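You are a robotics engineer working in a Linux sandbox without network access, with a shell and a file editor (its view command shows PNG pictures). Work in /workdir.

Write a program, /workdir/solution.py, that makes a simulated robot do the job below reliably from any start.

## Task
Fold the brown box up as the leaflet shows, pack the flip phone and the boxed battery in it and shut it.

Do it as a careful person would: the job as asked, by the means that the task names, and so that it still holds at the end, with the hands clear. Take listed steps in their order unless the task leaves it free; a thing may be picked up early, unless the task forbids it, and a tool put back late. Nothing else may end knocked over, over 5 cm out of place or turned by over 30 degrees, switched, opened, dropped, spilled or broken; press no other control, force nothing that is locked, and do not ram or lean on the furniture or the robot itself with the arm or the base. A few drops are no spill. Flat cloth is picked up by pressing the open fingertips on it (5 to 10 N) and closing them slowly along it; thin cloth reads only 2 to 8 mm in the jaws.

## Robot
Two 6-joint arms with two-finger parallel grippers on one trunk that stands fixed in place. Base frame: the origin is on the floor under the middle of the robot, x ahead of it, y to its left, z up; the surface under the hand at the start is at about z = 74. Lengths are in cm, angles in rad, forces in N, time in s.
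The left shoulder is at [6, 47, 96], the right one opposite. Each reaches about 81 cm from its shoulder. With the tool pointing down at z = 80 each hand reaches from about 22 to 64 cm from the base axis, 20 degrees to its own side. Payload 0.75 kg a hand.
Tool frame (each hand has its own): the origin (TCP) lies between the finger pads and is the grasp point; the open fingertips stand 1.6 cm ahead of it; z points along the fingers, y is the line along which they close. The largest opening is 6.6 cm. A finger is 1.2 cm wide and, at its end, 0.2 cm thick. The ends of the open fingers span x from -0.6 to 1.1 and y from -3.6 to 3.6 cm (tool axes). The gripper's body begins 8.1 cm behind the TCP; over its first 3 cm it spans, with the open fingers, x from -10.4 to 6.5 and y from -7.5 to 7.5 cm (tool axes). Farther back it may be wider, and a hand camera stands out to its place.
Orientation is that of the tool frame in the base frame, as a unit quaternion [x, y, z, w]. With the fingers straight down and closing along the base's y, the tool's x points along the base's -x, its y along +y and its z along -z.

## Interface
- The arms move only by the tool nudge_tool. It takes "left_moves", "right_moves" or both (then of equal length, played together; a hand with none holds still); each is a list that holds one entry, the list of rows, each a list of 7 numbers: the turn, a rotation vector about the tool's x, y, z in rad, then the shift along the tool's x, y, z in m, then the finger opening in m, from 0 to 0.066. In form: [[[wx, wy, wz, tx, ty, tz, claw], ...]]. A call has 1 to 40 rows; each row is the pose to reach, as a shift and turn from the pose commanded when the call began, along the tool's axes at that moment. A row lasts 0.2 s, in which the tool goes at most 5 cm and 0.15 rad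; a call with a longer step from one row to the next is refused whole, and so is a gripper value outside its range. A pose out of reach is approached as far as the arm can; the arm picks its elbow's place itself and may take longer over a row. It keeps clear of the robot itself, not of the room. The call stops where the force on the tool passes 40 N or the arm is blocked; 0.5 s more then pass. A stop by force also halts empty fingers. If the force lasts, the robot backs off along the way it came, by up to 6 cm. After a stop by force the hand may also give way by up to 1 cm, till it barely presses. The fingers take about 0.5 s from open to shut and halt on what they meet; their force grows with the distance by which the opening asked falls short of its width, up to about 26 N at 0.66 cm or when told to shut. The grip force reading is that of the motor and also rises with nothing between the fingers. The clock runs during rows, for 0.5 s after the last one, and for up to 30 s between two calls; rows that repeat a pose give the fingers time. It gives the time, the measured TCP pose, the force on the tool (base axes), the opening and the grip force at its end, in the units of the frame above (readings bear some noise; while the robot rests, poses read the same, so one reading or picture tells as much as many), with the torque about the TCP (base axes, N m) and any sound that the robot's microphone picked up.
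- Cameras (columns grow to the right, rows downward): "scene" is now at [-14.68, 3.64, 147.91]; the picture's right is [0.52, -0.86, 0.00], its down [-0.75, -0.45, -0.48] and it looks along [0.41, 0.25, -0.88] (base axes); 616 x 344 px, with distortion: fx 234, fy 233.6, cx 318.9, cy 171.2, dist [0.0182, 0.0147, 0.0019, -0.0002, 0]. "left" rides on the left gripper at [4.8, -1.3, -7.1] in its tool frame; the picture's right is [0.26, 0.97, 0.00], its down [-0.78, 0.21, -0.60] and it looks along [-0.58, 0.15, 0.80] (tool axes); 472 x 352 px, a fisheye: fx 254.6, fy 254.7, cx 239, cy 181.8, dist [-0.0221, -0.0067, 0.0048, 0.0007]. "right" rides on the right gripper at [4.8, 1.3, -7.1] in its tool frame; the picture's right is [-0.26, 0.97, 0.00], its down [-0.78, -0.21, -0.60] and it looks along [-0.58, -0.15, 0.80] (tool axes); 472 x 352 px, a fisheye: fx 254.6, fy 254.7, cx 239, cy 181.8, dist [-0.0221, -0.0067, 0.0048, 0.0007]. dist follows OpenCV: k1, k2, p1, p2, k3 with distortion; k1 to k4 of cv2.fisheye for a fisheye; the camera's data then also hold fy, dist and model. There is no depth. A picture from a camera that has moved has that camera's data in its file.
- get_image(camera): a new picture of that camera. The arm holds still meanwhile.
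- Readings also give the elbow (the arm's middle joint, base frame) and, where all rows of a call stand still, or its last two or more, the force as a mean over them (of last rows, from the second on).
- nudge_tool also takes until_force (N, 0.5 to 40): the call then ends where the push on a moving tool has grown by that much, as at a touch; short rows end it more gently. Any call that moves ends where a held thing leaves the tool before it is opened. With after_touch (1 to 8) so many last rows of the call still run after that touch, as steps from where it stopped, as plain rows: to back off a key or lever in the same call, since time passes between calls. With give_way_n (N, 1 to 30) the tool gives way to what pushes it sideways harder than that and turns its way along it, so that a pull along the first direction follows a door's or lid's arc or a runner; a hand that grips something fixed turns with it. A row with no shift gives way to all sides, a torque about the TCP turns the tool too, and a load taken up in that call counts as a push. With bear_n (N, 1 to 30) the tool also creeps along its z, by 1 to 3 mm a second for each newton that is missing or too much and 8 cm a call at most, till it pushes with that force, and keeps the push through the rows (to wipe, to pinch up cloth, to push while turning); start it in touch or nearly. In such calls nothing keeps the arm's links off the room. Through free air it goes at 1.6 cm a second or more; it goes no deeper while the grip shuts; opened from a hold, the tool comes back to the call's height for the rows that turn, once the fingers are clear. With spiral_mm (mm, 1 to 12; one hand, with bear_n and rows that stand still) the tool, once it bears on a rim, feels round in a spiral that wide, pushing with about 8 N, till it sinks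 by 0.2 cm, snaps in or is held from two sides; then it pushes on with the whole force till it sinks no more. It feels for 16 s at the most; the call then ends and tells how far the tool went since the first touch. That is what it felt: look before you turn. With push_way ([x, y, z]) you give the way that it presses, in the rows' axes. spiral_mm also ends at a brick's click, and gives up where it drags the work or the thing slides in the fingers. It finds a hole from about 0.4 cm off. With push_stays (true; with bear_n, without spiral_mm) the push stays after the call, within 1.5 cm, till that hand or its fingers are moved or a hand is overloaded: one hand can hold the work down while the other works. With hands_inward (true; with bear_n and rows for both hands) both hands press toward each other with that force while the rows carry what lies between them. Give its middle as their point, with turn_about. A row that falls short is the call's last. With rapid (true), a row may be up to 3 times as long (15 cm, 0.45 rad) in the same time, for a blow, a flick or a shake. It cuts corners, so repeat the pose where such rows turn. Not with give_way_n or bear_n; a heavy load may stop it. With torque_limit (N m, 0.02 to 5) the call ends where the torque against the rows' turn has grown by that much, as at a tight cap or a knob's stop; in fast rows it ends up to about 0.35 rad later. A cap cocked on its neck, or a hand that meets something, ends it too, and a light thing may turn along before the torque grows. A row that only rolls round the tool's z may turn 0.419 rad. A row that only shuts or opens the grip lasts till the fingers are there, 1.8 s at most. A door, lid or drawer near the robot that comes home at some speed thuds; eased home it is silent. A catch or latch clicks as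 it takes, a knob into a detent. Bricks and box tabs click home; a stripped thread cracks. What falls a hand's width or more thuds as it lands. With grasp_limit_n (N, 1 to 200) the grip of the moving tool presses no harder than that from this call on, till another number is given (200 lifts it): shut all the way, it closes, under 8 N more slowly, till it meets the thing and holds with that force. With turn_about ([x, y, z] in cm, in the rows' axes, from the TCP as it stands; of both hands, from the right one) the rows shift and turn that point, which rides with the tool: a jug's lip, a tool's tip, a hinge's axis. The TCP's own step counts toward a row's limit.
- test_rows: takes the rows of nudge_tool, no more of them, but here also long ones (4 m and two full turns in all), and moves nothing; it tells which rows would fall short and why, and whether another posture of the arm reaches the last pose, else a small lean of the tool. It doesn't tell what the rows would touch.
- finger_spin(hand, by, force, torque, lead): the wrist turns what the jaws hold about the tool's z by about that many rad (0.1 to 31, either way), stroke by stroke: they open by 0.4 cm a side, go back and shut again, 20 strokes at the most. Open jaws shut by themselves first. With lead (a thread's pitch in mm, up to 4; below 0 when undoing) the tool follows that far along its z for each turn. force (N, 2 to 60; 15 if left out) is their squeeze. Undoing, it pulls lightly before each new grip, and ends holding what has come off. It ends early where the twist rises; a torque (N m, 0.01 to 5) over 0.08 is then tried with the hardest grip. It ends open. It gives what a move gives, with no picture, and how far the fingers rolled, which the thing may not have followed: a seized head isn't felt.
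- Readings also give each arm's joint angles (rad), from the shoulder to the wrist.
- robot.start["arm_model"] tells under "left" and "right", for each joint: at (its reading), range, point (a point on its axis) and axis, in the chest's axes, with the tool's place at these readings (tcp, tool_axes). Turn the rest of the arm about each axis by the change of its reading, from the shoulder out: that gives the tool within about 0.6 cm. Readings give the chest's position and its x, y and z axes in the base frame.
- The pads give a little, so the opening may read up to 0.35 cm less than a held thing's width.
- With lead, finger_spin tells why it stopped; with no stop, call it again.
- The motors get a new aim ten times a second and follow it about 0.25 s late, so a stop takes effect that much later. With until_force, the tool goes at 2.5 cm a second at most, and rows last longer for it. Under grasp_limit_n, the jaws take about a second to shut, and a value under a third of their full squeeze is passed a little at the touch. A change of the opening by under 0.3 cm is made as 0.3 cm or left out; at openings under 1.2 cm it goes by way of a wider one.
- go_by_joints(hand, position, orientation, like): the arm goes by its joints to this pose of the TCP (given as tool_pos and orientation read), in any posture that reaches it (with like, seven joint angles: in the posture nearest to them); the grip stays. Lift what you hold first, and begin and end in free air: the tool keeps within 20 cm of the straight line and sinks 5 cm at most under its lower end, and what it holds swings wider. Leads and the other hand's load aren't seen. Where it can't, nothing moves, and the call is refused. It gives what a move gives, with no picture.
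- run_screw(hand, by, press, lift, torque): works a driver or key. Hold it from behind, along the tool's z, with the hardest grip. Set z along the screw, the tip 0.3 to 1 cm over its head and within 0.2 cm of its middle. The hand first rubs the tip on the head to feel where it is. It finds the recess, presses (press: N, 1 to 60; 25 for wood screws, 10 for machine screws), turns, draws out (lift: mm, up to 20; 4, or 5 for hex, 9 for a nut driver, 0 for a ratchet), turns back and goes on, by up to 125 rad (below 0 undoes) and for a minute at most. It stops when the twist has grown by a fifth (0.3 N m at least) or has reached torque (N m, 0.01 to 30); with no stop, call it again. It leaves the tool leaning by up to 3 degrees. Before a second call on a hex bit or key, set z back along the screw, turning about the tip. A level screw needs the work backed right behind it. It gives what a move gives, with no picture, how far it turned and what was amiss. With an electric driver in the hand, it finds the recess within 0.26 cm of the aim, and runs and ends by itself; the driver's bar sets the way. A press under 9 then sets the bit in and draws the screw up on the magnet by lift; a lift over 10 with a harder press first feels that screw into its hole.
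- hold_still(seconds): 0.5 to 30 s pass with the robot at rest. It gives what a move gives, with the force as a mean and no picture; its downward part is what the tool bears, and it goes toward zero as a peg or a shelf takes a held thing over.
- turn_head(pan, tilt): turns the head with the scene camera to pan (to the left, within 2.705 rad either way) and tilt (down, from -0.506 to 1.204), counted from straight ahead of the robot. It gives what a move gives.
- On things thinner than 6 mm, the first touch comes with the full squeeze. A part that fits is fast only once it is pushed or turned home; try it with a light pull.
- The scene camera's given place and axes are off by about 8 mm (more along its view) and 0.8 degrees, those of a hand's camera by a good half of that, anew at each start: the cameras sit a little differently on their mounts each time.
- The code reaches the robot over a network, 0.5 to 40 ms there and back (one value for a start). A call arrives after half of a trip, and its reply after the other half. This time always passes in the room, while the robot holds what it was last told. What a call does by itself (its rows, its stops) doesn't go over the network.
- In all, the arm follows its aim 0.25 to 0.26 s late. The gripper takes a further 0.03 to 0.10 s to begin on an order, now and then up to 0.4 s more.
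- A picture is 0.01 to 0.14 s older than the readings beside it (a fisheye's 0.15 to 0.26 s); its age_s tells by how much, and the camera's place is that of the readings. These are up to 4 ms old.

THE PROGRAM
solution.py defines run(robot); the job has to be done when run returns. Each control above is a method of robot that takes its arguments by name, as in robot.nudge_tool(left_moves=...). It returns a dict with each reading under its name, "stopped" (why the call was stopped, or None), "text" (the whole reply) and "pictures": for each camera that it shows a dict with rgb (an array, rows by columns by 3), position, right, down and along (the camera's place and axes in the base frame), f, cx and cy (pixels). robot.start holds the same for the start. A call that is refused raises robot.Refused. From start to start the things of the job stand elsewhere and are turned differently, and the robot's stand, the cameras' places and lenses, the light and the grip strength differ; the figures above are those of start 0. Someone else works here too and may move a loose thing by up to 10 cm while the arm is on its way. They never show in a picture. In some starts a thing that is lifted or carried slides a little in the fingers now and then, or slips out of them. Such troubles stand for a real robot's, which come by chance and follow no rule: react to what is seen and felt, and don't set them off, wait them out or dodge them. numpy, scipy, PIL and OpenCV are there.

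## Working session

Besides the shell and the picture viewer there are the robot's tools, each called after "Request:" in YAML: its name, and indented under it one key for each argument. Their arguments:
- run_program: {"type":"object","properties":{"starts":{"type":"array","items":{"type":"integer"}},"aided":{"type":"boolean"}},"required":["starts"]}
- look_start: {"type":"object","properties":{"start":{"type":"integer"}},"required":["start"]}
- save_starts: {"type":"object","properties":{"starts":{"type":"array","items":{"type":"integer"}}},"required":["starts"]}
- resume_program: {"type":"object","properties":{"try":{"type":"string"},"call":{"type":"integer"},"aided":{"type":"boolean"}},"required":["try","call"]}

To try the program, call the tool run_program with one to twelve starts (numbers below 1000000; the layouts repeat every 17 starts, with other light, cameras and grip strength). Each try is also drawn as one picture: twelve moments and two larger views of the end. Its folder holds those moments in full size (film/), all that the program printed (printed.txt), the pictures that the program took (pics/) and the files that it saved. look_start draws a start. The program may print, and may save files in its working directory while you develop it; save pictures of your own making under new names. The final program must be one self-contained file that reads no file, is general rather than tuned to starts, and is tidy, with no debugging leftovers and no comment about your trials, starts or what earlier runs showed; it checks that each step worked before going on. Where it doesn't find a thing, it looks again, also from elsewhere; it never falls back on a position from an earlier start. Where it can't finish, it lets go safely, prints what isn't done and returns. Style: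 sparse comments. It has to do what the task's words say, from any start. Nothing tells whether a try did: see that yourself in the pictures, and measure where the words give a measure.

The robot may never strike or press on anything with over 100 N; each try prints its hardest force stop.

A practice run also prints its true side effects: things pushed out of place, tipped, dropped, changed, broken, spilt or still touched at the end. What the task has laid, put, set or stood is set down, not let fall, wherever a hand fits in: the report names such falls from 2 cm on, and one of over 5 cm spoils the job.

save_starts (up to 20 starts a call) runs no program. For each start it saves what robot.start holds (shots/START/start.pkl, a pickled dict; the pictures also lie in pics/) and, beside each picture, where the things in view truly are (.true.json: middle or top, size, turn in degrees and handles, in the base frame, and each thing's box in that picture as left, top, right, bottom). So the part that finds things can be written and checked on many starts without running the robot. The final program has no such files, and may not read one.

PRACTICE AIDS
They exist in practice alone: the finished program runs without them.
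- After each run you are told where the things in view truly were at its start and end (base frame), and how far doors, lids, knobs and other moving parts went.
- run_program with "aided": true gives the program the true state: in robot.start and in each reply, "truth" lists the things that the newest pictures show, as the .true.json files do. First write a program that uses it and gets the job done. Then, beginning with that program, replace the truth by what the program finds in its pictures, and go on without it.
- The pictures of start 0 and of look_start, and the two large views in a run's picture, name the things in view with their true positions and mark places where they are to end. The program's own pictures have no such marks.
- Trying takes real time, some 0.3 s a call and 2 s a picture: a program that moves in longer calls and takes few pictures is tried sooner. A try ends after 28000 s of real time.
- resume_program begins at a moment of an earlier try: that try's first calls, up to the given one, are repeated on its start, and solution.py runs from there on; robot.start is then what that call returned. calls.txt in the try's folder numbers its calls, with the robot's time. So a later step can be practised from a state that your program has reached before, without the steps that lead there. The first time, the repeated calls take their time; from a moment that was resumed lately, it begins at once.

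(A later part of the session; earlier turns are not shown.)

```bash
cd /workdir && cat src/d_job.py
```

```text
# ---------------------------------------------------------------- the job

TOUCH = 0.17
SIDES_STATION, HEM_STATION, WINGS_STATION, LID_STATION = (31.5, 13, 8), (38.7, 3, 86), (38.5, 3, 74), (37.5, 3, 88)
PARK = {'left': aim(np.array([35.0, 40, 97]), slanted(heading(-15), 80), OPEN),
        'right': aim(np.array([32.0, -22, 93]), slanted(heading(45), 80), OPEN)}
# a point of the crease, the way into the flap, and the flap's length
FLAPS = {'left side': ((1.5, 9.15), (0, 1), 4.3), 'right side': ((1.5, -9.15), (0, -1), 4.3),
         'left lid wing': ((16.2, 8.73), (0, 1), 3.49), 'right lid wing': ((16.2, -8.73), (0, -1), 3.49),
         'lid flap': ((20.33, 0), (1, 0), 3.5), 'inner wall': ((-10.3, 0), (-1, 0), 4.39)}
HAND_CORNERS = np.array([(x, s * y, z) for x, y, z in ((2.8, 7.5, -7.5), (-2.8, 7.5, -7.5), (6.8, 2.5, -7.4),
                                                       (-12, 2.3, -9)) for s in (-1, 1)])


def strain(hand, aims, margin=0.0):
    """How awkward a run of aims is at its worst: wrist angles, stretch, nearness to the stand and the bench's back."""
    q, worst = hand.chain.posture(aims[0].p, aims[0].R, hand.q), 0
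    for p, R, *_ in aims:
        q, error = (None, 1) if q is None else hand.chain.inverse(p, R, q)
        x, y, z = (p + HAND_CORNERS @ R.T).T
        stand = np.minimum(21.5 - x, 86 - z).max()
        stretch = max(norm(p - 20 * R[:, 2] + UP * up - hand.chain.points[1]) for up in (0, 8))
        if error > 0.02 or stand > 2 or stretch > 60:
            return np.inf
        cramped = max(0, stand + margin, *(x - 0.35 * (z - TABLE) - 57) / 2, *(y - 58))
        worst = max(worst, q[5] ** 2 + 30 * max(0, 0.45 - abs(q[4])) + 4 * max(0, stretch - 57.5) + 3 * cramped)
    return worst


def polar(angle):
    return np.array([cos(angle), sin(angle)])


def inner_wall_point(front, fold, reach=3.0):
    """u and z on the outside of the inner wall, with the front wall and both hem creases turned so far."""
    way = 4.33 * polar(front) + 0.64 * polar(front + fold / 2) + reach * polar(front + fold)
    return (way + CARD / 2 * polar(front + fold - 90)) * [-1, 1] + [-5.65, CARD / 2]


def lid_point(back, lid, reach):
    return [5.65, CARD / 2] + 4.34 * polar(back) + reach * polar(back + lid) + CARD / 2 * polar(back + lid - 90)


def flap_point(back, lid, flap, off):
    way = 4.34 * polar(back) + 10.34 * polar(back + lid) + 2.4 * polar(back + lid + flap)
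    return [5.65, CARD / 2] + way + (0.35 + off) * polar(back + lid + flap - 90)


class Job:
    def __init__(self, robot):
        self.rig = Rig(robot)
        self.left, self.right = self.rig.left, self.rig.right
        self.tracker = Tracker()
        self.casts = {name: table_cast(picture['rgb']) for name, picture in robot.start['pictures'].items()}
        self.places = {}
        self.held = None

    # ---- the box as last seen

    @property
    def axes(self):
        return rot(UP * self.tracker.x[2])

    @property
    def U(self):
        return self.axes[:, 0]

    @property
    def V(self):
        return self.axes[:, 1]

    def pose(self):
        return np.r_[self.tracker.x[:2], np.degrees(self.tracker.x[2])]

    def at(self, u, v, z=0.0):
        return np.r_[self.tracker.x[:2], TABLE + TOUCH] + self.axes @ (u, v, z)

    def local(self, points):
        return (points - self.at(0, 0)) @ self.axes

    def angle(self, *panels):
        return np.degrees(sum(self.tracker.x[self.tracker.index(panel)] for panel in panels))

    def expect(self, panel, angle, spread):
        self.tracker.assume(self.tracker.index(panel), rad(angle), rad(spread))

    def disturb(self, shift, *panels):
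        self.tracker.loosen(np.arange(3), np.r_[shift, shift, rad(3 * shift)])
        for panel in panels:
            self.tracker.loosen(self.tracker.index(panel), rad(1.8))

    def card_points(self):
        blank = self.tracker.blank
        R, t = blank.place(self.tracker.x[SHAPE])
        return np.einsum('nij,nj->ni', R[blank.panel], blank.point) + t[blank.panel]

    def safe_height(self):
        return max(6.5, self.card_points()[:, 2].max() - TABLE + 2)

    # ---- looking

    def view(self, hand=None):
        camera = hand.side if hand else 'scene'
        view = View(self.rig.robot.get_image(camera=camera)['pictures'][camera], self.casts[camera], hand)
        if hand:
            self.tracker.arm_moved(view)
        return view

    def track(self, views):
        for view in views:
            for thing, place in self.places.items():
                pixels = view.project(corners(thing, place, 0.4), *self.tracker.camera(view, self.tracker.x)[:2])
                if abs(pixels).max() < 1000:
                    cv2.fillConvexPoly(view.hidden, cv2.convexHull(pixels.astype(np.int32)), 1)
        x, P, shares = self.tracker.fit(views)
        shares = [share for share in shares if not np.isnan(share)]
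        if not shares or min(shares) < 0.55:
            return False
        self.tracker.accept(views, x, P)
        for hand in self.left, self.right:
            hand.calibrate(*self.tracker.arm_errors(hand.side))
        return True

    def look(self, *hands):
        """Fit the box to new pictures of these hands and of the scene camera."""
        self.disturb(0.05)
        views = [self.view(hand) for hand in hands] + [self.view()]
        if not (self.track(views) or self.find_box(views[-1]) and self.track(views)):
            raise Trouble('the box is not where it should be')
        return views

    def find_box(self, view):
        pose, share = self.tracker.search(view)
        if share < 0.35:
            return False
        self.tracker.assume(np.arange(3), pose, np.r_[1.2, 1.2, rad(4)])
        return self.track([view])

    def approach(self, hand, goal):
        """Go to an aim that depends on the box, look from there, and follow if the box lies elsewhere."""
        for _ in range(3):
            self.travel(hand, goal())
            self.look(hand)
            if norm(goal().p - hand.p) < 2.5:
                return
        raise Trouble('the box keeps moving')

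    def travel(self, hand, goal):
        hand.travel(goal, self.safe_height())

    def park(self, *hands):
        for hand in hands:
            if norm(hand.p - PARK[hand.side].p) > 2:
                hand.travel(PARK[hand.side], self.safe_height() + 4)

    def survey(self):
        for pan, tilt in (0.25, 0.95), (0.6, 1.0), (-0.1, 1.0):
            self.rig.call('turn_head', pan=pan, tilt=tilt)
            self.park(self.right, self.left)
            if self.find_box(self.view()):
                break
        else:
            raise Trouble('the box is not in sight')
        for hand, views in ((self.left, ((0, 85, -30), (25, 62, 0), (0, 85, 45), (-35, 52, 0), (-40, 52, -80), (10, 80, -50))),
                            (self.right, ((0, 70, 0), (-20, 55, 0), (0, 72, -50), (25, 55, 0), (25, 50, 80), (5, 72, 50)))):
            shoulder = hand.chain.points[1] * [1, 1, 0] + UP * TABLE
            way = self.at(2, 0) - shoulder
            target = shoulder + unit(way) * np.clip(norm(way), 45, 62)
            for swing, elevation, roll in views:
                R = slanted(unit(turn(UP, swing) @ way), elevation, roll)
                self.travel(hand, aim(target - R[:, 2] * 13 / sin(elevation), R, OPEN, tip=TIP))
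                self.look(hand)
            self.park(hand)

    # ---- moving the box

    def upright(self, hand, point, line):
        """The sense along a level line that suits the wrist for jaws pointing down, and the tool's axes."""
        inward = hand.chain.points[1] - point
        sense = 1 if frame(-UP, line)[:, 0] @ inward > 0 else -1
        return sense, frame(-UP, sense * line)

    def drag(self, hand, point, shift, force):
        """Press the shut fingers on a flat thing and slide it over the table; gives how far they went."""
        options = [turn(heading(a), lean) @ frame(-UP, heading(yaw)) for yaw in (45, 90, 135)
                   for lean, a in [(0, 0)] + [(lean, a) for lean in (15, 30) for a in range(0, 360, 60)]]
        costs = [strain(hand, [aim(p, R, tip=TIP) for p in (point, point + shift)], 3) + 8 * (1 + R[2, 2]) for R in options]
        if np.isinf(min(costs)):
            raise Trouble('a thing lies out of reach')
        R, down = options[np.argmin(costs)], -UP * force

        def tips(step, z, push=ZERO):
            return aim(point + step + UP * z, R, 0, push, TIP)

        self.travel(hand, tips(ZERO, 5.5))
        hand.path([tips(ZERO, 1)])
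        hand.settle()
        hand.path([tips(ZERO, 0), tips(ZERO, 0, down)], step=0.6)
        hand.path([tips(shift, 0, down + 0.2 * force * unit(shift))], step=1)
        shift = (hand.at(TIP) - point) * [1, 1, 0]
        hand.path([tips(shift, 0, down), tips(shift, 0.3), tips(shift, 6.5), aim(gap=OPEN)], touch=True, hold=3)
        return shift

    def slide_box(self, station):
        u, v, _ = np.clip(self.local(np.array([36, 20, 0])), (-1.5, -5, 0), (2.5, 5, 0))
        shift = np.r_[station[:2] - self.pose()[:2], 0]
        self.tracker.x[:2] += self.drag(self.left, self.at(u, v, CARD), shift, 9)[:2]
        self.disturb(1.0)
        self.look(self.left)

    @staticmethod
    def on_side(pose, sense, z, gap):
        """Jaws astride the left side, for a pose of the box."""
        across = heading(pose[2] + 90)
        return aim(np.r_[pose[:2], TABLE + 3.9 + z] + 9.2 * across, frame(-UP, sense * across), gap)

    def way_to(self, station, sense):
        start = self.pose()
        return [self.on_side(start + (station - start) * (f * f, f, f), sense, 0.3, 0) for f in np.linspace(0, 1, 9)]

    def carry_box(self, station, sense):
        """Take the box by its left side and bring it round, just clear of the table."""
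        hand = self.left
        self.approach(hand, lambda: self.on_side(self.pose(), sense, 4.5, OPEN))
        hand.path([self.on_side(self.pose(), sense, 3.2, 4.5)])
        hand.settle()
        hand.path([self.on_side(self.pose(), sense, 0, 4.5)], step=1.2)
        hand.path([aim(gap=0)], hold=4, touch=True, grasp_limit_n=200)
        hand.path(self.way_to(station, sense), step=1.2, swing=0.07, touch=True, hold=1)
        hand.path([self.on_side(station, sense, 0, 0), aim(gap=3.5)], touch=True, hold=3)
        hand.path([self.on_side(station, sense, 4.5, 3.5), aim(gap=OPEN)], touch=True, hold=3)
        self.tracker.x[:3] = *station[:2], rad(station[2])
        self.disturb(1.0, 'left side')
        self.look(hand)

    def move_box(self, station, within=1.5):
        """Pressing on the base slides the box; turning it needs a side that stands."""
        station, handle = np.array(station, float), self.angle('left side') > 68
        for _ in range(5):
            if (abs(self.pose() - station) / (1, 1, 3))[:2 + handle].max() < within:
                return
            self.park(self.right)
            cost, sense = min((strain(self.left, self.way_to(station, sense)), sense) for sense in (1, -1))
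            if handle and cost < np.inf:
                self.carry_box(station, sense)
            else:
                self.slide_box(station)
        raise Trouble('the box does not go to its place')

    def hold_down(self, hand, u, v, way, elevation, gap, force=15):
        tip = np.array([0.74, 0, 1.6])

        def tips(z, push=0):
            return aim(self.at(u, v, CARD + z), slanted(way * self.U, elevation), gap, -UP * push, tip)

        self.approach(hand, lambda: tips(7))
        hand.path([tips(1.2)])
        hand.settle()
        hand.path([tips(0), tips(0, force)], step=0.6)
        self.disturb(0.2)

    def let_go(self, hand):
        hand.shift(UP * 0.3, UP * 8)

    # ---- sides, wings and flap

    def bend(self, hand, name, goal, dwell, count):
        """One pass: the inner finger presses beside the crease while the outer one brings the flap up."""
        crease, way, length = FLAPS[name]
        panels = ('wall top', name) if name == 'inner wall' else (name,)
        sense = self.upright(hand, self.at(*crease), self.axes @ (*way, 0))[0]
        press, pitch = 15, 14 * (name == 'inner wall')

        def start():
            angle = max(self.angle(*panels), 0)
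            edge = length * cos(angle) + CARD / 2 * sin(angle)
            return angle, edge, max(-length, edge + 0.55 - OPEN)

        def jaws(s, z, lean, gap, asked=None, down=0, back=0):
            out = self.axes @ (*way, 0)
            R = turn(np.cross(out, UP), lean) @ turn(out, pitch) @ frame(-UP, sense * out)
            return aim(self.at(*crease, z + 0.5 * sin(pitch)) + out * s, R,
                       gap if asked is None else np.clip(asked, 0, OPEN), -UP * down - out * back,
                       fingertip(-sense, gap))

        def felt():
            gap = hand.width()
            return (hand.at(fingertip(-sense, gap)) - self.at(*crease)) @ self.axes @ (*way, 0), gap

        def span(lean):
            high = max(0, length * sin(angle) - 0.2)
            return -s * cos(lean) + np.sqrt(max(length ** 2 - (high - s * sin(lean)) ** 2, 0))

        def on_face(fold):
            x, z = min(2.6, -0.68 * s) * polar(fold) + CARD / 2 * polar(fold - 90) - (s, CARD / 2)
            return np.degrees(np.arctan2(z, x)), np.hypot(x, z)

        if norm(jaws(start()[2], 6.5, 0, OPEN).p - hand.p) > 2.5 or hand.R[:, 1] @ self.axes @ (*way, 0) * sense < 0.9:
            self.approach(hand, lambda: jaws(start()[2], 6.5, 0, OPEN))
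        angle, edge, s = start()
        flat = angle < 9
        first = (-2.3, -1.6, -3.2)[count % 3] if flat else -1
        hand.path([jaws(s, length * sin(angle) + 1.2, first, OPEN)])
        hand.settle()
        hand.path([jaws(s, CARD, first, OPEN), jaws(s, CARD, first, OPEN, down=press - 3)], step=0.6)
        self.disturb(0.8)
        hand.path([jaws(s, CARD, first, edge - s, edge - s - 0.7, press, 2 * flat)], hold=3,
                  grasp_limit_n=200 if flat else 12 if angle < 27 else 16)
        s, gap = felt()
        if angle < 27:
            lean = 32 if flat or pitch else 40
            self.expect(name, *((angle + 4, 3.5) if pitch else (angle + 16, 11)))
            leans = np.r_[np.arange(first + 1, 3, 1.0), np.linspace(4, lean, 8)]
            hand.path([jaws(s, CARD, f, span(f), span(f) - 1.3, press) for f in leans], hold=6, grasp_limit_n=11)
        else:
            self.expect(name, max(angle, 0.54 * goal), 11)
            if name.endswith('side'):
                self.expect(name.replace('side', 'front ear'), -3, 4)
                self.expect(name.replace('side', 'back ear'), -3, 4)
            lean, narrow = on_face(min(goal, 120))
            gaps = [(f, max(span(f), narrow)) for f in np.linspace(0, lean, 9)[1:]]
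            hand.path([jaws(s, CARD, f, g, g - 0.6, press) for f, g in gaps]
                      + [jaws(s, CARD, lean, g, g - 0.5, press) for g in np.arange(gaps[-1][1] - 0.5, narrow, -0.5)])
            gaps = [on_face(fold) for fold in np.linspace(min(goal, 120), goal, 4)]
            hand.path([jaws(s, CARD, f, g, g - 0.35, press) for f, g in gaps], hold=2, grasp_limit_n=200)
< truncated lines 326-506 >
        self.disturb(0.3)
        self.look(hand)

    def fold_front(self):
        self.rig.clicks = 0
        self.raise_front_wall()
        self.roll_hem()
        for _ in range(3):
            self.seat_hem()
            if self.rig.clicks >= 2:
                return self.park(self.right)
            self.approach(self.right, lambda: self.over_hem(2.9, -2, 6.5, 0))
        raise Trouble('the tabs did not click home')

    # ---- phone and battery

    def hand_for(self, thing):
        return getattr(self, thing.hand)

    def lookouts(self, hand):
        """Pictures from one place after another."""
        yield self.view()
        self.park(self.right, self.left)
        yield self.view()
        for hand in hand, self.right if hand is self.left else self.left:
            home = PARK[hand.side]
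            for x, y in (0, 0), (12, 0), (4, np.sign(10 - home.p[1]) * 20):
                self.travel(hand, home._replace(p=home.p + (x, y, 0)))
                yield self.view(hand)
            self.park(hand)

    def find(self, thing):
        self.places.pop(thing, None)
        for view in self.lookouts(self.hand_for(thing)):
            place, score = locate_finely(self.tracker, view, thing, (41, 15), (48, 90), TABLE)
            if score > (0.45 if view.hand else 0.33):
                self.places[thing] = place = place._replace(p=np.r_[place.p[:2], self.floor(place.p)])
                return place
        raise Trouble(f'the {thing.name} is not in sight')

    def floor(self, point):
        u, v, _ = self.local(point)
        return TABLE + CARD * (self.tracker.blank.panel_at(u, v) >= 0)

    def grip_axes(self, hand, source, target):
        """Tool axes for taking a thing, and its turn on the way to the target; None if no grip suits."""
        options = []
        for flip in 0, 180:
            spin = wrap(target.heading + flip - source.heading)
            for sense in (1, -1) * int(abs(spin) < 150):
                for lean in 0, 12, -12, 24, -24:
                    R = frame(-UP, sense * heading(source.heading + 90)) @ turn((0, 1, 0), lean)
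                    way = [aim(source.p + (target.p - source.p) * f, turn(UP, spin * f) @ R, tip=TIP)
                           for f in np.linspace(0, 1, 5)]
                    options.append((strain(hand, way) + abs(lean) / 8, R, spin))
        cost, R, spin = min(options, key=lambda option: option[0])
        return (R, spin) if cost < 24 else None

    def pull_out(self, thing, place):
        """Slide a thing that cannot be gripped where it lies toward open table."""
        hand = self.hand_for(thing)
        way = (np.array([38, 40 if hand is self.left else -13, 0]) - place.p) * [1, 1, 0]
        along = heading(place.heading)
        point = place.p + along * np.clip(unit(way) @ along * 4, -1, 1) * (thing.length / 2 - 2) + UP * thing.height
        self.drag(hand, point + UP * TOUCH, unit(way) * min(norm(way), 9), 6)
        self.park(hand)

    def sight(self, thing, place, floor, size=8):
        hand = self.hand_for(thing)
        place, score = locate_finely(self.tracker, self.view(hand), thing, place.p, (size, size), floor)
        if score < 0.45:
            self.places.pop(thing, None)
            raise Trouble(f'the {thing.name} is not where it should be')
        self.places[thing] = place
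        return place

    def take(self, thing, target):
        """Grip the thing across its width; gives its place and the turn that it needs."""
        hand, place = self.hand_for(thing), self.find(thing)
        for _ in range(6):
            grip = self.grip_axes(hand, place, target)
            if grip is None:
                self.pull_out(thing, place)
                place = self.find(thing)
                continue
            (R, spin), first = grip, place
            self.travel(hand, aim(place.p + UP * 7, R, OPEN, tip=TIP))
            near = self.sight(thing, place, place.p[2], 24)
            self.rig.wait(1)
            place = self.sight(thing, near, place.p[2], 24)
            change = wrap(place.heading - first.heading)
            if norm(place.p - near.p) < 0.4 and norm(place.p - first.p) < 2 and abs(change) < 25:
                break
        else:
            raise Trouble(f'the {thing.name} cannot be taken')
        R, spin = turn(UP, change) @ R, spin - change
        boxed = place.p[2] > TABLE and self.angle('front wall') > 60
        gap = min(OPEN, thing.width + (0.9 if boxed else 1.8))
        hand.path([aim(place.p + UP * 5.5 if boxed else place.p + UP * 3, R, gap, tip=TIP)], hold=1)
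        hand.settle()
        hand.path([aim(place.p + UP * 0.5, R, gap, tip=TIP)], step=1)
        hand.path([aim(gap=0)], hold=5, touch=True, grasp_limit_n=200)
        if abs(hand.width() - thing.width) > 0.45:
            raise Trouble(f'the jaws missed the {thing.name}')
        self.held = thing
        return place, spin

    def carry(self, thing, source, goal, spin):
        """Carry low, rising only over the card; ends above the goal."""
        hand, card = self.hand_for(thing), self.card_points()
        R, aims = hand.R, []
        count = int(max(norm(goal - source) / 1.5, abs(spin) / 8)) + 2
        for f in np.linspace(0, 1, count):
            point = source + (goal - source) * f
            near = norm((card - point)[:, :2], axis=1) < thing.length / 2 + 5.5
            point[2] = max([TABLE + 0.3, *card[near, 2]]) + 1.8
            aims.append(aim(point, turn(UP, spin * f) @ R, 0, tip=TIP))
        hand.path(aims, step=1.5, swing=0.1, carry=True, hold=1)
        hand.settle()
        if hand.width() < thing.width - 0.6:
            raise Trouble(f'the {thing.name} slipped out')

    def set_down(self, thing, foot, R):
        hand = self.hand_for(thing)
        hand.path([aim(foot + UP * 0.9, R, 0, tip=TIP), aim(foot + UP * 0.35, R, 0, tip=TIP)], step=0.5, touch=True,
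                  carry=True, hold=1)
        hand.path([aim(foot + UP * 0.5, R, thing.width + 0.8, tip=TIP)], touch=True, hold=3)
        self.held = None
        hand.shift(UP * 6.5)
        hand.path([aim(gap=OPEN)], hold=2)

    def set_aside(self, thing, target):
        place, spin = self.take(thing, target)
        self.carry(thing, place.p, target.p, spin)
        self.set_down(thing, target.p, self.hand_for(thing).R)
        self.sight(thing, target, TABLE)
        self.park(self.hand_for(thing))

    def clear_table(self):
        spot = Place(np.array([51, -13.5, TABLE]), 90)
        if (corners(BATTERY, self.find(BATTERY))[:, :2] * [-1, 1] > [-48, -9.5]).any():
            self.set_aside(BATTERY, spot)
        if corners(PHONE, self.find(PHONE))[:, 1].min() < 35:
            self.set_aside(PHONE, Place(np.array([40, 42, TABLE]), 0))

    def packed(self, thing):
        if thing not in self.places:
            return False
        u, v, _ = self.local(corners(thing, self.places[thing])).T
        return abs(v).max() < 8.1 and -4.2 < u.min() and u.max() < 5.1

    def pack(self, thing, u, v, across, slide):
        hand = self.hand_for(thing)

        def target():
            return Place(self.at(u, v + slide, CARD - TOUCH), self.pose()[2] + across)

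        for _ in range(3):
            if self.packed(thing):
                return self.park(hand)
            place, spin = self.take(thing, target())
            self.carry(thing, place.p, target().p, spin)
            tip = hand.at(TIP)
            place = self.sight(thing, Place(tip, 0), tip[2] - 0.5, 7)
            self.look(hand)
            spin = (target().heading - place.heading + 90) % 180 - 90
            R = turn(UP, spin) @ hand.R
            foot = target().p + turn(UP, spin) @ (tip - place.p) * [1, 1, 0]
            hand.path([aim(np.r_[foot[:2], tip[2]], R, 0, tip=TIP)], step=0.8, carry=True)
            hand.path([aim(foot + UP * 1.4, R, 0, tip=TIP)], step=0.8, carry=True)
            hand.settle()
            self.set_down(thing, foot - self.V * slide, R)
            self.sight(thing, target(), TABLE + CARD)
            self.disturb(0.4)
            self.look(hand)
        raise Trouble(f'the {thing.name} does not lie well in the box')

    def pack_things(self):
        if not any(map(self.packed, (PHONE, BATTERY))):
            self.move_box(LID_STATION)
            self.park(self.left)
        self.pack(BATTERY, 0.4, -4.9, 0, 0.4)
        self.pack(PHONE, 0.3, 2.3, 90, 1.1)

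    # ---- lid

    def hold_hem(self):
        hand = self.right

        def tip(z, forward=0, down=0):
            return aim(self.at(-5.15, 0, 4.55 + z), slanted(self.U, 50, 90), 0, self.U * forward - UP * down, TIP)

        self.approach(hand, lambda: tip(2))
        hand.path([tip(1)])
        hand.settle()
        hand.path([tip(0), tip(0, 0, 12), tip(0, 6, 20)], step=0.6)
        self.disturb(0.2)

    def lift_lid(self):
        """Swing lid and back wall up by a wing, so that they stay off the table."""
        hand = self.left

        def grip(swing, gap, z=0):
            wing = self.angle('right lid wing')
            point = self.axes @ (10.4, -8.63 - 2.8 * cos(wing), 2.8 * sin(wing))
            R = turn(-self.V, 0.35 * swing) @ turn(-self.U, wing - 88) @ frame(-UP, -self.V)
            return aim(self.at(5.65, 0, CARD / 2 + z) + turn(-self.V, swing) @ point, R, gap)

        self.approach(hand, lambda: grip(self.angle('back wall'), 3, 5))
        start = self.angle('back wall')
        hand.path([grip(start, 3, 3.2)])
        hand.settle()
        hand.path([grip(start, 3)], step=1.5)
        hand.path([grip(start, 0)], hold=3, grasp_limit_n=200, touch=True)
        self.expect('back wall', 23, 8)
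        hand.path([grip(a, 0) for a in np.linspace(start, 62, 9)[1:]], touch=True)
        self.rig.wait(4)
        hand.path([grip(a, 0) for a in np.linspace(62, 28, 5)[1:]] + [grip(28, 3)], touch=True, hold=2)
        hand.path([grip(28, 3, 6)], touch=True, hold=2)
        self.disturb(0.2, 'lid')
        self.look(hand)

    def on_lid(self, place, elevation, gap, push=(0, 0)):
        side = np.sign(slanted(-self.U, 45, -90)[2, 1])
        return aim(self.at(place[0], 0, place[1]), slanted(-self.U, elevation, -90), gap,
                   -self.U * push[0] - UP * push[1], fingertip(side, gap))

    def on_flap(self, back, lid, flap, off=0.0, push=(0, 0)):
        u, z = flap_point(back, lid, flap, off)
        return aim(self.at(u, 0, z), slanted(self.U, 50, 90), 0, self.U * push[0] - UP * push[1], TIP)

    def swing_lid(self):
        hand = self.left
        u, z = lid_point(self.angle('back wall'), self.angle('lid'), 10.34)
        self.travel(hand, self.on_lid((u + 4, z + 1), 40, 0))
        z = max(2.3, z - 3.3)
        hand.path([self.on_lid((u + 3, z), 40, 0), self.on_lid((u - 1.6, z), 40, 0)], step=1.5)
        self.expect('back wall', 50, 14)
        self.expect('lid', 35, 14)
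        hand.path([self.on_lid(lid_point(back, lid, reach), elevation, gap, (2, 0))
                   for back, lid, reach, elevation, gap in (
                       (27, 3, 8.5, 38, 0), (38, 6, 8.3, 36, 0), (55, 10, 8, 35, 0), (68, 18, 7.5, 35, 2),
                       (80, 25, 6.5, 35, 3), (90, 27, 6, 38, 5), (90, 40, 5.7, 43, OPEN), (89, 55, 5.5, 50, OPEN))],
                  step=1, hold=1)
        self.right.shift(UP * 0.3, UP - self.U * 5, UP * 7 - self.U * 5)
        hand.path([self.on_lid(lid_point(87, 64, 5.5), 52, OPEN, (0, 3))], step=0.6, hold=1)
        self.expect('back wall', 90, 2.5)
        self.expect('lid', 62, 5)
        self.disturb(0.3)
        self.look(self.right)

    def tuck_flap(self):
        """The right finger bends the flap in behind the front wall while the left hand brings the lid down."""
        left, right = self.left, self.right
        now = self.angle('back wall'), self.angle('lid'), self.angle('lid flap')
        right.path([self.on_flap(*now, 1.5)])
        right.settle()
        right.path([self.on_flap(*now)], step=0.5, touch=True)
        for back, lid, flap, push, counter in ((86, 67, 85, (3, 2), 2), (84, 70, 104, (7, 3), 6),
                                               (84, 76, 102, (7, 3), 6), (85, 82, 97, (7, 3), 6)):
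            self.rig.drive({right: [self.on_flap(back, lid, flap, 0, push)],
                            left: [self.on_lid(lid_point(back, lid - 1, 5.5), 52 + 0.8 * (lid - 64),
                                               OPEN - 0.02 * (lid - 64), (counter, 1))]}, step=0.4, hold=1)
        self.rig.drive({right: [aim(right.p - self.U * u + UP * z, right.R) for u, z in ((1.5, 0.5), (3, 2))],
                        left: [self.on_lid(lid_point(87, 82, 5.5), 66, 6.3, (0, 5))]}, step=0.6, touch=True)
        for force in 8, 16:
            left.path([self.on_lid(lid_point(88, 92, 5.6), 75, 6.4, (0, force))], step=0.4, hold=1)
        self.rig.wait(10)
        left.path([self.on_lid(lid_point(88, 92, 5.6) + (0.3 * z, z), 75, OPEN) for z in (0, 1, 6)], step=0.5,
                  touch=True, hold=2)
        self.expect('back wall', 88, 2.5)
        self.expect('lid', 85, 14)
        self.expect('lid flap', 86, 2)
        self.disturb(0.4)
        self.rig.wait(4)
        self.look(left, right)

    def shut(self):
        self.hold_hem()
        for _ in range(3):
            if self.angle('back wall') < 17:
                self.lift_lid()
        self.swing_lid()
        self.tuck_flap()
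        if self.angle('back wall', 'lid') < 174:
            raise Trouble('the lid does not stay shut')

    # ---- the whole

    def withdraw(self):
        for hand in self.right, self.left:
            hand.sync()
            if lowest(hand.p, hand.R, hand.gap) < self.safe_height():
                hand.path([aim(gap=min(OPEN, hand.width() + 1.2))], hold=2, touch=True)
                hand.shift(UP * 2, UP * 8)
        self.held = None
        self.park(self.right, self.left)

    def steps(self):
        return (('finding the box', self.survey), ('clearing the table', self.clear_table),
                ('folding the sides', self.fold_sides), ('folding the ears', self.fold_ears),
                ('folding the front wall', self.fold_front), ('folding the wings and the flap', self.fold_lid_flaps),
                ('packing', self.pack_things), ('shutting the lid', self.shut))

    def attempt(self, step):
        for tries_left in range(3, -1, -1):
            try:
                return step()
            except Trouble as trouble:
                if not tries_left:
                    raise Failure(str(trouble))
                self.recover()

    def recover(self):
        self.withdraw()
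        self.disturb(1.5)
        self.look()


def run(robot):
    job = Job(robot)
    steps = job.steps()
    for done, (_, step) in enumerate(steps):
        try:
            job.attempt(step)
        except (Failure, Trouble) as reason:
            print(f'Not done: {", ".join(name for name, _ in steps[done:])} ({reason}).')
            break
    job.withdraw()
```

```bash
cd /workdir && sed -n 322,510p src/d_job.py
```

```text
            hand.path([jaws(s, CARD, f, g, g - 0.6, press) for f, g in gaps]
                      + [jaws(s, CARD, lean, g, g - 0.5, press) for g in np.arange(gaps[-1][1] - 0.5, narrow, -0.5)])
            gaps = [on_face(fold) for fold in np.linspace(min(goal, 120), goal, 4)]
            hand.path([jaws(s, CARD, f, g, g - 0.35, press) for f, g in gaps], hold=2, grasp_limit_n=200)
            lean = gaps[-1][0]
            self.rig.wait(dwell)
        s, gap = felt()
        hand.path([jaws(s, CARD, lean, g, down=12) for g in np.linspace(gap, OPEN, int((OPEN - gap) / 0.6) + 2)[1:]]
                  + [jaws(s, CARD, lean / 2, OPEN, down=10), jaws(s, CARD + 0.5, 5, OPEN), jaws(s, 6.5, 0, OPEN)],
                  touch=True, hold=2)
        self.look(hand)

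    def fold(self, name, station, goal, enough, dwell):
        for count in range(10):
            if self.angle(name) > enough:
                return
            self.move_box(station, 3 if count else 2)
            self.bend(self.left, name, goal, dwell, count)
        raise Trouble(f'the {name} does not stay up')

    def fold_sides(self):
        x, y, angle = self.pose()
        nearest = 31.5 + 10 * max(sin(angle), 0) ** 2
        self.fold('left side', (max(nearest, min(x, 38)), np.clip(y, 10, 16), angle), 142, 80, 8)
        self.fold('right side', SIDES_STATION, 142, 80, 8)

    def fold_lid_flaps(self):
        self.fold('right lid wing', WINGS_STATION, 160, 90, 6)
        self.fold('left lid wing', WINGS_STATION, 160, 90, 6)
        self.fold('lid flap', WINGS_STATION, 108, 52, 3)

    # ---- ears

    def fold_ear(self, hand, end, side, pitch):
        """Sweep an ear in with the outer finger, then clamp it toward its side with both."""
        wall = 'left side' if side > 0 else 'right side'
        name = wall[:-4] + ('front ear' if end < 0 else 'back ear')
        sense = self.upright(hand, self.at(0, 0), side * self.V)[0]

        def finger(place, z, gap, which):
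            v = 9.15 + place[1] + min(z, 2.2) * cos(self.angle(wall))
            R = turn(end * self.V, pitch) @ frame(-UP, sense * side * self.V)
            return aim(self.at(end * (5.38 + place[0]), side * v, z), R, gap, tip=fingertip(which * sense, gap))

        def arc(fold, reach, thick=0.0):
            off = CARD / 2 + 0.5 * abs(sin(fold)) + thick * max(cos(fold), 0)
            return reach * polar(-fold) + off * polar(90 - fold)

        def spread(fold):
            return np.clip(1.3 - arc(fold, reach, 0.9)[1], 0.5, OPEN)

        def clamp(fold, slack):
            return finger(arc(fold, reach), 2.0, slack - arc(fold, reach)[1], -1)

        for _ in range(5):
            if self.angle(name) > 82:
                return
            if self.angle(name) < 40:
                reach, z = (4.0, 1.3) if end < 0 else (3.2, 1.6)
                self.approach(hand, lambda: finger(arc(self.angle(name), reach) + (0, 1.2), 6.5, 4.5, 1))
                angle = self.angle(name)
                hand.path([finger(arc(angle, reach) + (0, 1.2), 5.5, 4.5, 1)])
                hand.settle()
                hand.path([finger(arc(angle, reach) + (0, 1.2), z, 4.5, 1)], step=1.5)
                self.expect(name, 50, 14)
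                folds = np.r_[np.linspace(angle, 40, 7), np.linspace(40, 105, 7)]
                hand.path([finger(arc(f, reach), z, 4.5, 1) for f in folds], touch=True, hold=1)
                hand.path([finger(arc(f, reach), z, 4.5, 1) for f in (80, 60, 35)]
                          + [finger(arc(30, reach), 6.5, 4.5, 1)], touch=True, hold=2)
            else:
                reach = 3.5 if end < 0 else 3.2
                if norm(finger(arc(30, reach), 6.5, 4.5, 1).p - hand.p) > 5:
                    self.approach(hand, lambda: finger(arc(30, reach), 6.5, 4.5, 1))
                angle = self.angle(name) - 20
                self.travel(hand, finger(arc(angle, reach, 0.9), 6.5, 0.5, -1))
                hand.path([finger(arc(angle, reach, 0.9), 2.0, 0.5, -1)], step=1.5)
                self.expect(name, 86, 10)
                hand.path([finger(arc(f, reach, 0.9), 2.0, spread(f), -1) for f in np.linspace(angle, 100, 6)],
                          touch=True)
                hand.path([clamp(f, CARD / 2 + max(0, (125 - f) / 15)) for f in np.linspace(100, 155, 9)[1:]],
                          touch=True, hold=2, grasp_limit_n=15)
                self.rig.wait(4)
                hand.path([clamp(f, 1) for f in np.linspace(155, 100, 5)[1:]]
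                          + [finger(arc(75, reach), z, spread(100), -1) for z in (3, 6.5)], touch=True, hold=2)
            self.disturb(0.2, wall)
            self.look(hand)
        raise Trouble(f'the {name} does not stay in')

    def fold_ears(self):
        for end, worker, holder, spot, pitches in ((-1, self.right, self.left, (9, -1.5, -1, 48), (18, 20)),
                                                   (1, self.left, self.right, (-8.5, 0, 1, 50), (12, 16))):
            which = ' front ear' if end < 0 else ' back ear'
            if min(self.angle('left' + which), self.angle('right' + which)) > 82:
                continue
            self.move_box(HEM_STATION)
            self.hold_down(holder, *spot, OPEN)
            for side, pitch in zip((1, -1), pitches):
                self.fold_ear(worker, end, side, pitch)
            self.let_go(holder)
            self.park(worker)

    # ---- front wall and hem

    def raise_front_wall(self):
        hand = self.right
        for count in range(5):
            if self.angle('wall top', 'inner wall') < 7.5:
                self.move_box(HEM_STATION, 2)
                self.park(self.left)
                self.bend(hand, 'inner wall', 0, 0, count)

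        def tip(u, z, elevation):
            return aim(self.at(u, 0, z), slanted(self.U, elevation, 90), 0, tip=TIP)

        self.travel(hand, tip(-16, 6.5, 50))
        self.hold_down(self.left, 2.2, 0, -1, 48, 2, 18)
        self.approach(hand, lambda: tip(-16, 6.5, 50))
        hand.path([tip(-16, 1.2, 50)])
        hand.settle()
        hand.path([tip(-15.6, 0.2, 50), tip(-14.2, 0.2, 50)], step=0.6, touch=True)
        self.expect('front wall', 42, 15)
        hand.path([tip(-13.6, 1.2, 50), tip(-12.5, 3, 46), tip(-11, 3.9, 42), tip(-9.5, 4, 40), tip(-7.6, 3.4, 40),
                   tip(-5.75, 3.3, 40)], step=0.7, touch=True, hold=2)
        self.rig.wait(4)
        hand.path([tip(-8, 3, 40), tip(-13, 2.6, 42), tip(-14, 4, 45)], touch=True, hold=2)
        self.disturb(0.3, 'wall top', 'inner wall')
        self.look(hand)
        if self.angle('front wall') < 30:
            raise Trouble('the front wall did not come up')

    def over_hem(self, gap, lean, z, down, asked=None):
        """The jaws astride the front wall, with the inner finger's tip so high."""
        return aim(self.at(-5.7 + gap * cos(lean), 0, z), slanted(self.U, 90 - lean, 90),
                   gap if asked is None else asked, -UP * down, fingertip(self.inner_finger(), gap))

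    def inner_finger(self):
        return np.sign(slanted(self.U, 45, 90)[:, 1] @ self.U)

    def roll_hem(self):
        hand, U = self.right, self.U

        def finger(place, lean, gap, push=(0, 0)):
            return aim(self.at(place[0], 0, place[1]), slanted(U, 90 - lean, 90), gap, U * push[0] - UP * push[1],
                       fingertip(self.inner_finger(), gap))

        point = inner_wall_point(self.angle('front wall'), self.angle('wall top', 'inner wall'))
        hand.path([finger(point + (-2.5, -0.3), 48, 4), finger(point + (0, -0.3), 48, 4)], touch=True)
        for panel, angle in ('front wall', 75), ('wall top', 55), ('inner wall', 65):
            self.expect(panel, angle, 14)
        for front, fold, gap, push in ((68, 22, 4, (2, 0)), (78, 32, 5, (3, 1)), (84, 45, 6, (3, 2.5)),
                                       (86, 60, 6.2, (2.5, 3.5))):
            hand.path([finger(inner_wall_point(front, fold), 48, gap, push)], step=0.7, touch=True)
        point = inner_wall_point(88, 100)
        hand.path([finger(inner_wall_point(86, 80), 38, 5.6, (1.5, 5)),
                   finger(point, 27, (point[0] + 5.9) / cos(27), (0, 6))], step=0.6, touch=True, grasp_limit_n=200)
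        self.left.shift(UP * 0.4, U * 3 + UP * 3.5, U * 10 + UP * 8)
        # the nearly shut jaws slide down over the hem and turn it like a die
        for stage in ((3, 32, 4.9, 4), (1.9, 35, 5.05, 5), (1.8, 33, 4.5, 10), (1.65, 22, 3.9, 10), (1.5, 8, 3.0, 9),
                      (2.9, -2, 1.2, 3)):
            hand.path([self.over_hem(*stage)], step=0.4, hold=1)

    def seat_hem(self):
        """Clamp the hem, rock it so that the tabs find their slots, and press it home."""
        hand = self.right
        for gap in 2.9, 2.2, 1.6:
            hand.path([self.over_hem(gap, -2, 1.2, 0)], step=0.4, hold=2, touch=True)
        for stage in (-2, 1.2, 0), (-2, 0.8, 20), *((-12, 0.8, 20), (0, 0.8, 20)) * 3, (-12, 0.8, 20), (-2, 1, 0):
            hand.path([self.over_hem(0.92, *stage, 0)], step=0.6, hold=2, touch=True)
        hand.path([self.over_hem(2.5, -2, 1.2, 0)], step=0.6, hold=2, touch=True)
        hand.shift(UP * 5.5, hold=2)
        for panel in 'front wall', 'left side', 'right side', 'left front ear', 'right front ear':
            self.expect(panel, 90, 1.5)
        self.expect('wall top', 88, 2.5)
        self.expect('inner wall', 88, 2.5)
        self.disturb(0.8)
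        self.look(hand)

        def tips(z, down=0):
            return aim(self.at(-4.9, 0, 4.43 + z), slanted(self.U, 90), OPEN, -UP * down, TIP)

        self.approach(hand, lambda: tips(2.5))
        hand.path([tips(1)])
        hand.settle()
        hand.path([tips(0), tips(0, 15), tips(0, 28)], step=0.5, hold=2)
        hand.path([tips(0.5), tips(2.5)], touch=True, hold=2)
        self.disturb(0.3)
        self.look(hand)

    def fold_front(self):
```

```bash
cd /workdir && cat dev/hooks.py dev/build.py dev/out.sh dev/looks.py dev/sheet.py
```

```text
# ======== dev hooks
import sys,os,pickle,base64,traceback,zlib
np.set_printoptions(precision=2,suppress=True,linewidth=200)
OUT=open('out.txt','w'); LOOKS=[]; MARKS={}; ST=dict(n=0,T=[],job=None,ang={},pose=None)
def log(*a): print(*a,file=OUT,flush=True)
def abbr(n): return ''.join(w[0] if w!='wing' else 'W' for w in n.split())
def take_truth(r):
    if r.get('truth'):
        ST['T']=r['truth']; ST['fresh']=set()
        for t in r['truth']:
            if t['name']=='brown box': ST['pose']=np.r_[t['centre'][:2],t['yaw']+90]; ST['tilt']=t['tilt']; ST['fresh'].add('pose')
            elif 'now' in t and t['name'].startswith('brown box'): ST['ang'][t['name'][10:]]=t['now']; ST['fresh'].add(t['name'][10:])
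class Proxy:
    def __init__(s,robot): s.r=robot; s.start=robot.start; s.Refused=robot.Refused
    def __getattr__(s,name):
        def f(**kw):
            old=dict(ST['ang']); r=getattr(s.r,name)(**kw); ST['n']+=1; take_truth(r)
            extra=[l for l in r['text'].split('\n') if l.strip() and not l.startswith(('t:','left_','right_','chest','head pan','left joints','right joints','stops so far'))]
            if extra and name!='get_image': log('   ! #%d'%ST['n'],' | '.join(extra)[:200])
            return r
        return f
def where(): return '/'.join('%s:%d'%(f.name,f.lineno) for f in traceback.extract_stack() if 'solution' in f.filename and f.name not in('run','attempt','path','drive','drive_','where','<module>','track_','look','look_','shift','view','locate_','<lambda>'))[-46:]
_drive=Rig.drive; SHOWN={}
def drive_(s,paths,*a,**k):
    try: return _drive(s,paths,*a,**k)
    finally:
        job=ST['job']; ch=' '.join('%s=%.0f'%(abbr(n),v) for n,v in ST['ang'].items() if abs(v-SHOWN.get(n,0))>1.5); SHOWN.update({n:v for n,v in ST['ang'].items() if abs(v-SHOWN.get(n,0))>1.5})
        if ST['pose'] is not None and (abs(ST['pose']-SHOWN.get('pose',0))>[.15,.15,1.5]).any(): SHOWN['pose']=ST['pose']; ch+=' box%s'%ST['pose']
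        if ST.get('tilt'): ch+=' TILT%d'%ST['tilt']
        for h in paths: log('#%d'%ST['n'],where(),h.side[0],job.local(h.at(h.tip)).round(1),'e',((h.at(h.tip)-h.p-h.R@h.tip)@job.axes).round(1),'g%.2f'%h.width(),'F',np.round(s.reading[h.side+'_contact_force']),ch)
Rig.drive=drive_
def pack_view(v):
    p={k:x for k,x in v.picture.items() if k!='rgb'}; p['png']=cv2.imencode('.png',v.picture['rgb'])[1]
    return dict(pic=p,side=v.hand and v.hand.side,way=v.way.copy() if v.hand else None,read={k:x for k,x in ST['job'].rig.reading.items() if k not in('pictures','text','truth')})
_track=Job.track; _fit=Tracker.fit
def fit_(s,views):
    r=_fit(s,views); ST['fit']=r; return r
Tracker.fit=fit_
def track_(s,views):
    tr=s.tracker; rec=dict(n=ST['n'],where=where(),views=[pack_view(v) for v in views],x=tr.x.copy(),P=tr.P.copy(),fl=dict(tr.finger_looks),places={t.name:tuple(p) for t,p in s.places.items()},ang=dict(ST['ang']),pose=ST['pose'],fresh=set(ST.get('fresh',())),T=ST['T'])
    ok=_track(s,views); x=ST['fit'][0]; rec['post']=x; LOOKS.append(rec); msg=''
    if ST['pose'] is not None:
        msg='dpose %s'%(np.r_[x[:2],np.degrees(x[2])]-ST['pose']).round(1)
        for n,v in ST['ang'].items():
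            i=tr.index(n); e=np.degrees(x[i])-v
            if n in ST['fresh'] and (abs(e)>2.5 or rec['P'][i,i]>rad(3)**2): msg+=' %s=%.0f(%+.1f)'%(abbr(n),v,e)
            if FIX and n in ST['fresh'] and abs(e)>FIX: tr.assume(i,rad(v),rad(1)); msg+='FIXED'
    else: msg='pose %s '%s.pose().round(1)+' '.join('%s=%.0f'%(abbr(n),np.degrees(x[tr.index(n)])) for n in tr.blank.names[1:] if rec['P'][tr.index(n),tr.index(n)]>rad(2)**2)
    log('LOOK%d #%d'%(len(LOOKS)-1,ST['n']),where(),'ok' if ok else 'FAILED',np.array(ST['fit'][2]),msg)
    if not ok and FIX and 'pose' in ST['fresh']:
        tr.assume(np.arange(3),np.r_[ST['pose'][:2],rad(ST['pose'][2])],np.r_[.2,.2,rad(.7)]); _track(s,views); log('   refit',np.array(ST['fit'][2])); return True
    return ok
Job.track=track_
_loc=locate_finely; SIGHTS=[]
def locate_(tracker,view,thing,*a):
    r=_loc(tracker,view,thing,*a); t=[t for t in ST['T'] if t['name']==thing.name]; msg=''
    if t: msg='err %s %.0f'%(r[0].p+UP*thing.height/2-t[0]['centre'],wrap(r[0].heading-t[0]['yaw']-90*(thing is BATTERY)))
    SIGHTS.append(dict(n=ST['n'],view=pack_view(view),x=tracker.x.copy(),thing=thing.name,args=a,t=t,r=(tuple(r[0]),r[1])))
    log('SIGHT%d #%d'%(len(SIGHTS)-1,ST['n']),where(),thing.name,r[0].p.round(1),r[0].heading,'%.2f'%r[1],msg); return r
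locate_finely=locate_
def mark(job,name):
    log('MARK',name,ST['n'],'t=%.0f'%job.rig.reading['t'])
    MARKS[name]=zlib.compress(pickle.dumps(dict(n=ST['n'],x=job.tracker.x,P=job.tracker.P,lj=job.tracker.last_joints,fl=job.tracker.finger_looks,casts=job.casts,places={t.name:tuple(p) for t,p in job.places.items()},ang=ST['ang'],pose=ST['pose'],
        extra={k:v for k,v in job.__dict__.items() if isinstance(v,(int,float,bool,str))},clicks=job.rig.clicks,read={k:v for k,v in job.rig.reading.items() if k not in('pictures','text','truth','arm_model')},
        hands={h.side:dict({k:v for k,v in h.__dict__.items() if k not in('rig','chain')},chain=h.chain.__dict__) for h in(job.left,job.right)})))
def marked(name):
    f=getattr(Job,name)
    def g(s,*a,**k):
        key=name+''.join('_'+(abbr(x) if isinstance(x,str) else x.name[0] if isinstance(x,Thing) else '') for x in a[:2] if isinstance(x,(str,Thing))); i=0
        while key+'.%d'%i in MARKS: i+=1
        mark(s,key+'.%d'%i); return f(s,*a,**k)
    g.__name__='where'; g.__code__=g.__code__.replace(co_name='where'); setattr(Job,name,g)
for name in 'survey clear_table fold_sides fold_ears fold_ear fold_front raise_front_wall roll_hem seat_hem fold_lid_flaps fold pack_things pack move_box shut swing_lid tuck_flap'.split():
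    if hasattr(Job,name): marked(name)
_recover=Job.recover
def recover_(s):
    log('TROUBLE #%d'%ST['n'],sys.exc_info()[1],[f'{f.name}:{f.lineno}' for f in traceback.extract_tb(sys.exc_info()[2])][1:7]); ST['troubles']=ST.get('troubles',0)+1
    if ST['troubles']>MAXTROUBLE: raise SystemExit
    return _recover(s)
Job.recover=recover_
_init=Job.__init__
def init_(s,robot):
    take_truth(robot.start)
    if not SAVED: _init(s,Proxy(robot)); ST['job']=s; return
    m=pickle.loads(zlib.decompress(base64.b64decode(SAVED))); P=Proxy(robot); P.start=dict(robot.start,pictures={})
    ci=Chain.__init__; Chain.__init__=lambda c,start,side: c.__dict__.update(m['hands'][side]['chain']); _init(s,P); Chain.__init__=ci
    for h in(s.left,s.right): h.__dict__.update({k:v for k,v in m['hands'][h.side].items() if k!='chain'})
    tr=s.tracker; tr.x,tr.P,tr.last_joints,tr.finger_looks=m['x'],m['P'],m['lj'],m['fl']; s.casts=m['casts']; s.__dict__.update(m['extra']); s.rig.clicks=m['clicks']
    s.places={t:Place(*m['places'][t.name]) for t in(PHONE,BATTERY) if t.name in m['places']}; ST.update(n=m['n'],job=s,ang=m['ang'],pose=m['pose']); take_truth(robot.start)
Job.__init__=init_
_steps=Job.steps
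Job.steps=lambda s: PLAN(s,_steps(s))
_run=run
def run(robot):
    try: _run(robot)
    except SystemExit: log('GAVE UP')
    except Exception: log('CRASH',traceback.format_exc()); raise
    finally:
        job=ST['job']; log('END t=%.0f'%job.rig.reading['t'],{abbr(k):round(v) for k,v in ST['ang'].items()})
        pickle.dump(dict(looks=LOOKS,sights=SIGHTS,casts=job.casts,chains={h.side:h.chain.__dict__ for h in(job.left,job.right)}),open('looks.pkl','wb')); pickle.dump(MARKS,open('marks.pkl','wb'))
# build.py [clean] | [fix=N] [trouble=N] [from=RUN:MARK] [plan='expr with s, steps']
import sys,glob,pickle,base64,zlib,py_compile
A=dict(a.split('=',1) if '=' in a else (a,1) for a in sys.argv[1:])
src=''.join(open(f).read() for f in sorted(glob.glob('/workdir/src/?_*.py')))
if 'clean' not in A:
    saved=None
    if 'from' in A:
        run,mk=A['from'].split(':'); run=sorted(glob.glob(f'/workdir/runs/{run}*'))[0]; b=pickle.load(open(run+'/marks.pkl','rb'))[mk]; saved=base64.b64encode(b)
        print(run.split('/')[-1],'call',pickle.loads(zlib.decompress(b))['n'])
    src+=open('/workdir/dev/hooks.py').read()+f"FIX={A.get('fix',0)}; MAXTROUBLE={A.get('trouble',99)}; PLAN=lambda s,steps: {A.get('plan','steps')}\nSAVED={saved!r}\n"
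    if 'extra' in A: src+=open(A['extra']).read()
open('/workdir/solution.py','w').write(src); compile(src,'solution.py','exec')
#!/bin/bash
cd /workdir; f=$(ls -d runs/* | tail -1); echo $f; grep -E "${1:-.}" $f/out.txt | cut -c1-${2:-190}
# offline access to a run's looks: L=load('040_start9'); tr,views=rebuild(L,k)
import sys,pickle,json,glob,time
for f in sorted(glob.glob('/workdir/src/?_*.py')): exec(compile(open(f).read(),f,'exec'),globals())
np.set_printoptions(precision=2,suppress=True,linewidth=200)
def load(run): return pickle.load(open(sorted(glob.glob(f'/workdir/runs/{run}*'))[0]+'/looks.pkl','rb'))
def mkview(L,v):
    pic=dict(v['pic']); pic['rgb']=cv2.imdecode(pic['png'],1); hand=None
    if v['side']:
        hand=Hand.__new__(Hand); hand.side=v['side']; hand.chain=Chain.__new__(Chain); hand.chain.__dict__.update(L['chains'][v['side']]); hand.rig=type('R',(),dict(reading=v['read'])); hand.way=v['way']
    return View(pic,L['casts'][v['side'] or 'scene'],hand)
TR=Tracker()
def rebuild(L,k):
    r=L['looks'][k]; tr=TR; tr.x,tr.P,tr.finger_looks=r['x'].copy(),r['P'].copy(),dict(r['fl']); views=[mkview(L,v) for v in r['views']]
    for view in views:
        for t in PHONE,BATTERY:
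            if t.name in r['places']:
                px=view.project(corners(t,Place(*r['places'][t.name]),.4),*tr.camera(view,tr.x)[:2])
                if abs(px).max()<1000: cv2.fillConvexPoly(view.hidden,cv2.convexHull(px.astype(np.int32)),1)
    return tr,views
def draw(tr,view,x,scale=2,crop=None):
    im=cv2.resize(view.picture['rgb'][:,:,::-1],None,fx=scale,fy=scale,interpolation=cv2.INTER_CUBIC); e=tr.edges(view,x)
    for p,k in zip(e.pixels,e.kind): cv2.circle(im,tuple(np.round(((p+.5)*scale-.5)*8).astype(int).tolist()),8,[(0,0,255),(255,0,0),(0,255,0),(255,255,0),(0,255,255)][k],-1,cv2.LINE_AA,3)
    if not view.hand and len(e.pixels):
        c=((e.pixels.min(0)+e.pixels.max(0))/2*scale).astype(int); h,w=int(352*scale/3.2),int(472*scale/3.2); x0=np.clip(c[0]-w//2,0,im.shape[1]-w); y0=np.clip(c[1]-h//2,0,im.shape[0]-h)
        im=cv2.resize(view.picture['rgb'][:,:,::-1],None,fx=scale*3.2,fy=scale*3.2,interpolation=cv2.INTER_CUBIC)
        for p,k in zip(e.pixels,e.kind): cv2.circle(im,tuple(np.round(((p+.5)*scale*3.2-.5)*8).astype(int).tolist()),8,[(0,0,255),(255,0,0),(0,255,0),(255,255,0),(0,255,255)][k],-1,cv2.LINE_AA,3)
        im=im[int(y0*3.2):,int(x0*3.2):]
    return im[:int(352*scale),:int(472*scale)]
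def true_x(tr,r,x):
    x=x.copy()
    for n,v in r['ang'].items(): x[tr.index(n)]=rad(v)
    return x
def show(L,ks,mode='post',scale=1.7,out='/tmp/a.png'):
    rows=[]
    for k in ks:
        tr,views=rebuild(L,k); r=L['looks'][k]; x=r['post'] if mode=='post' else r['x'] if mode=='prior' else true_x(tr,r,r['post']) if mode=='true' else tr.fit(views)[0]
        ims=[draw(tr,v,x,scale) for v in views]; H,W=int(352*scale),int(472*scale); ims=[np.pad(i,((0,H-i.shape[0]),(0,W-i.shape[1]),(0,0))) for i in ims]; rows.append(np.hstack(ims))
    W=max(r.shape[1] for r in rows); cv2.imwrite(out,np.vstack([np.pad(r,((0,0),(0,W-r.shape[1]),(0,0))) for r in rows]))
if __name__=='__main__' and len(sys.argv)>2: show(load(sys.argv[1]),[int(a) for a in sys.argv[2].split(',')],*sys.argv[3:4])
import sys,pickle,cv2,numpy as np
# sheet.py run scale cols idx...
run=sys.argv[1]; sc=float(sys.argv[2]); cols=int(sys.argv[3])
L=pickle.load(open(f'/workdir/runs/{run}/log.pkl','rb'))
idx=[int(i) for i in sys.argv[4:]] or range(len(L))
ims=[]
for i in idx:
    im=L[i]['pic']['rgb'][:,:,::-1].copy()
    if L[i]['cam']=='scene':
        if 'crop' in L[i]: pass
        im=im[:, 72:544]; im=np.vstack([im,np.zeros((8,472,3),np.uint8)])
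    else: im=cv2.rotate(im,cv2.ROTATE_180)
    im=cv2.resize(im,None,fx=sc,fy=sc,interpolation=cv2.INTER_CUBIC if sc>=1 else cv2.INTER_AREA)
    cv2.putText(im,f"{i} {L[i]['cam'][0]} {L[i]['tag']}",(5,18),0,0.55,(0,255,255),2); ims.append(im)
while len(ims)%cols: ims.append(ims[0]*0)
cv2.imwrite('/tmp/a.png',np.vstack([np.hstack(ims[r:r+cols]) for r in range(0,len(ims),cols)]))
```

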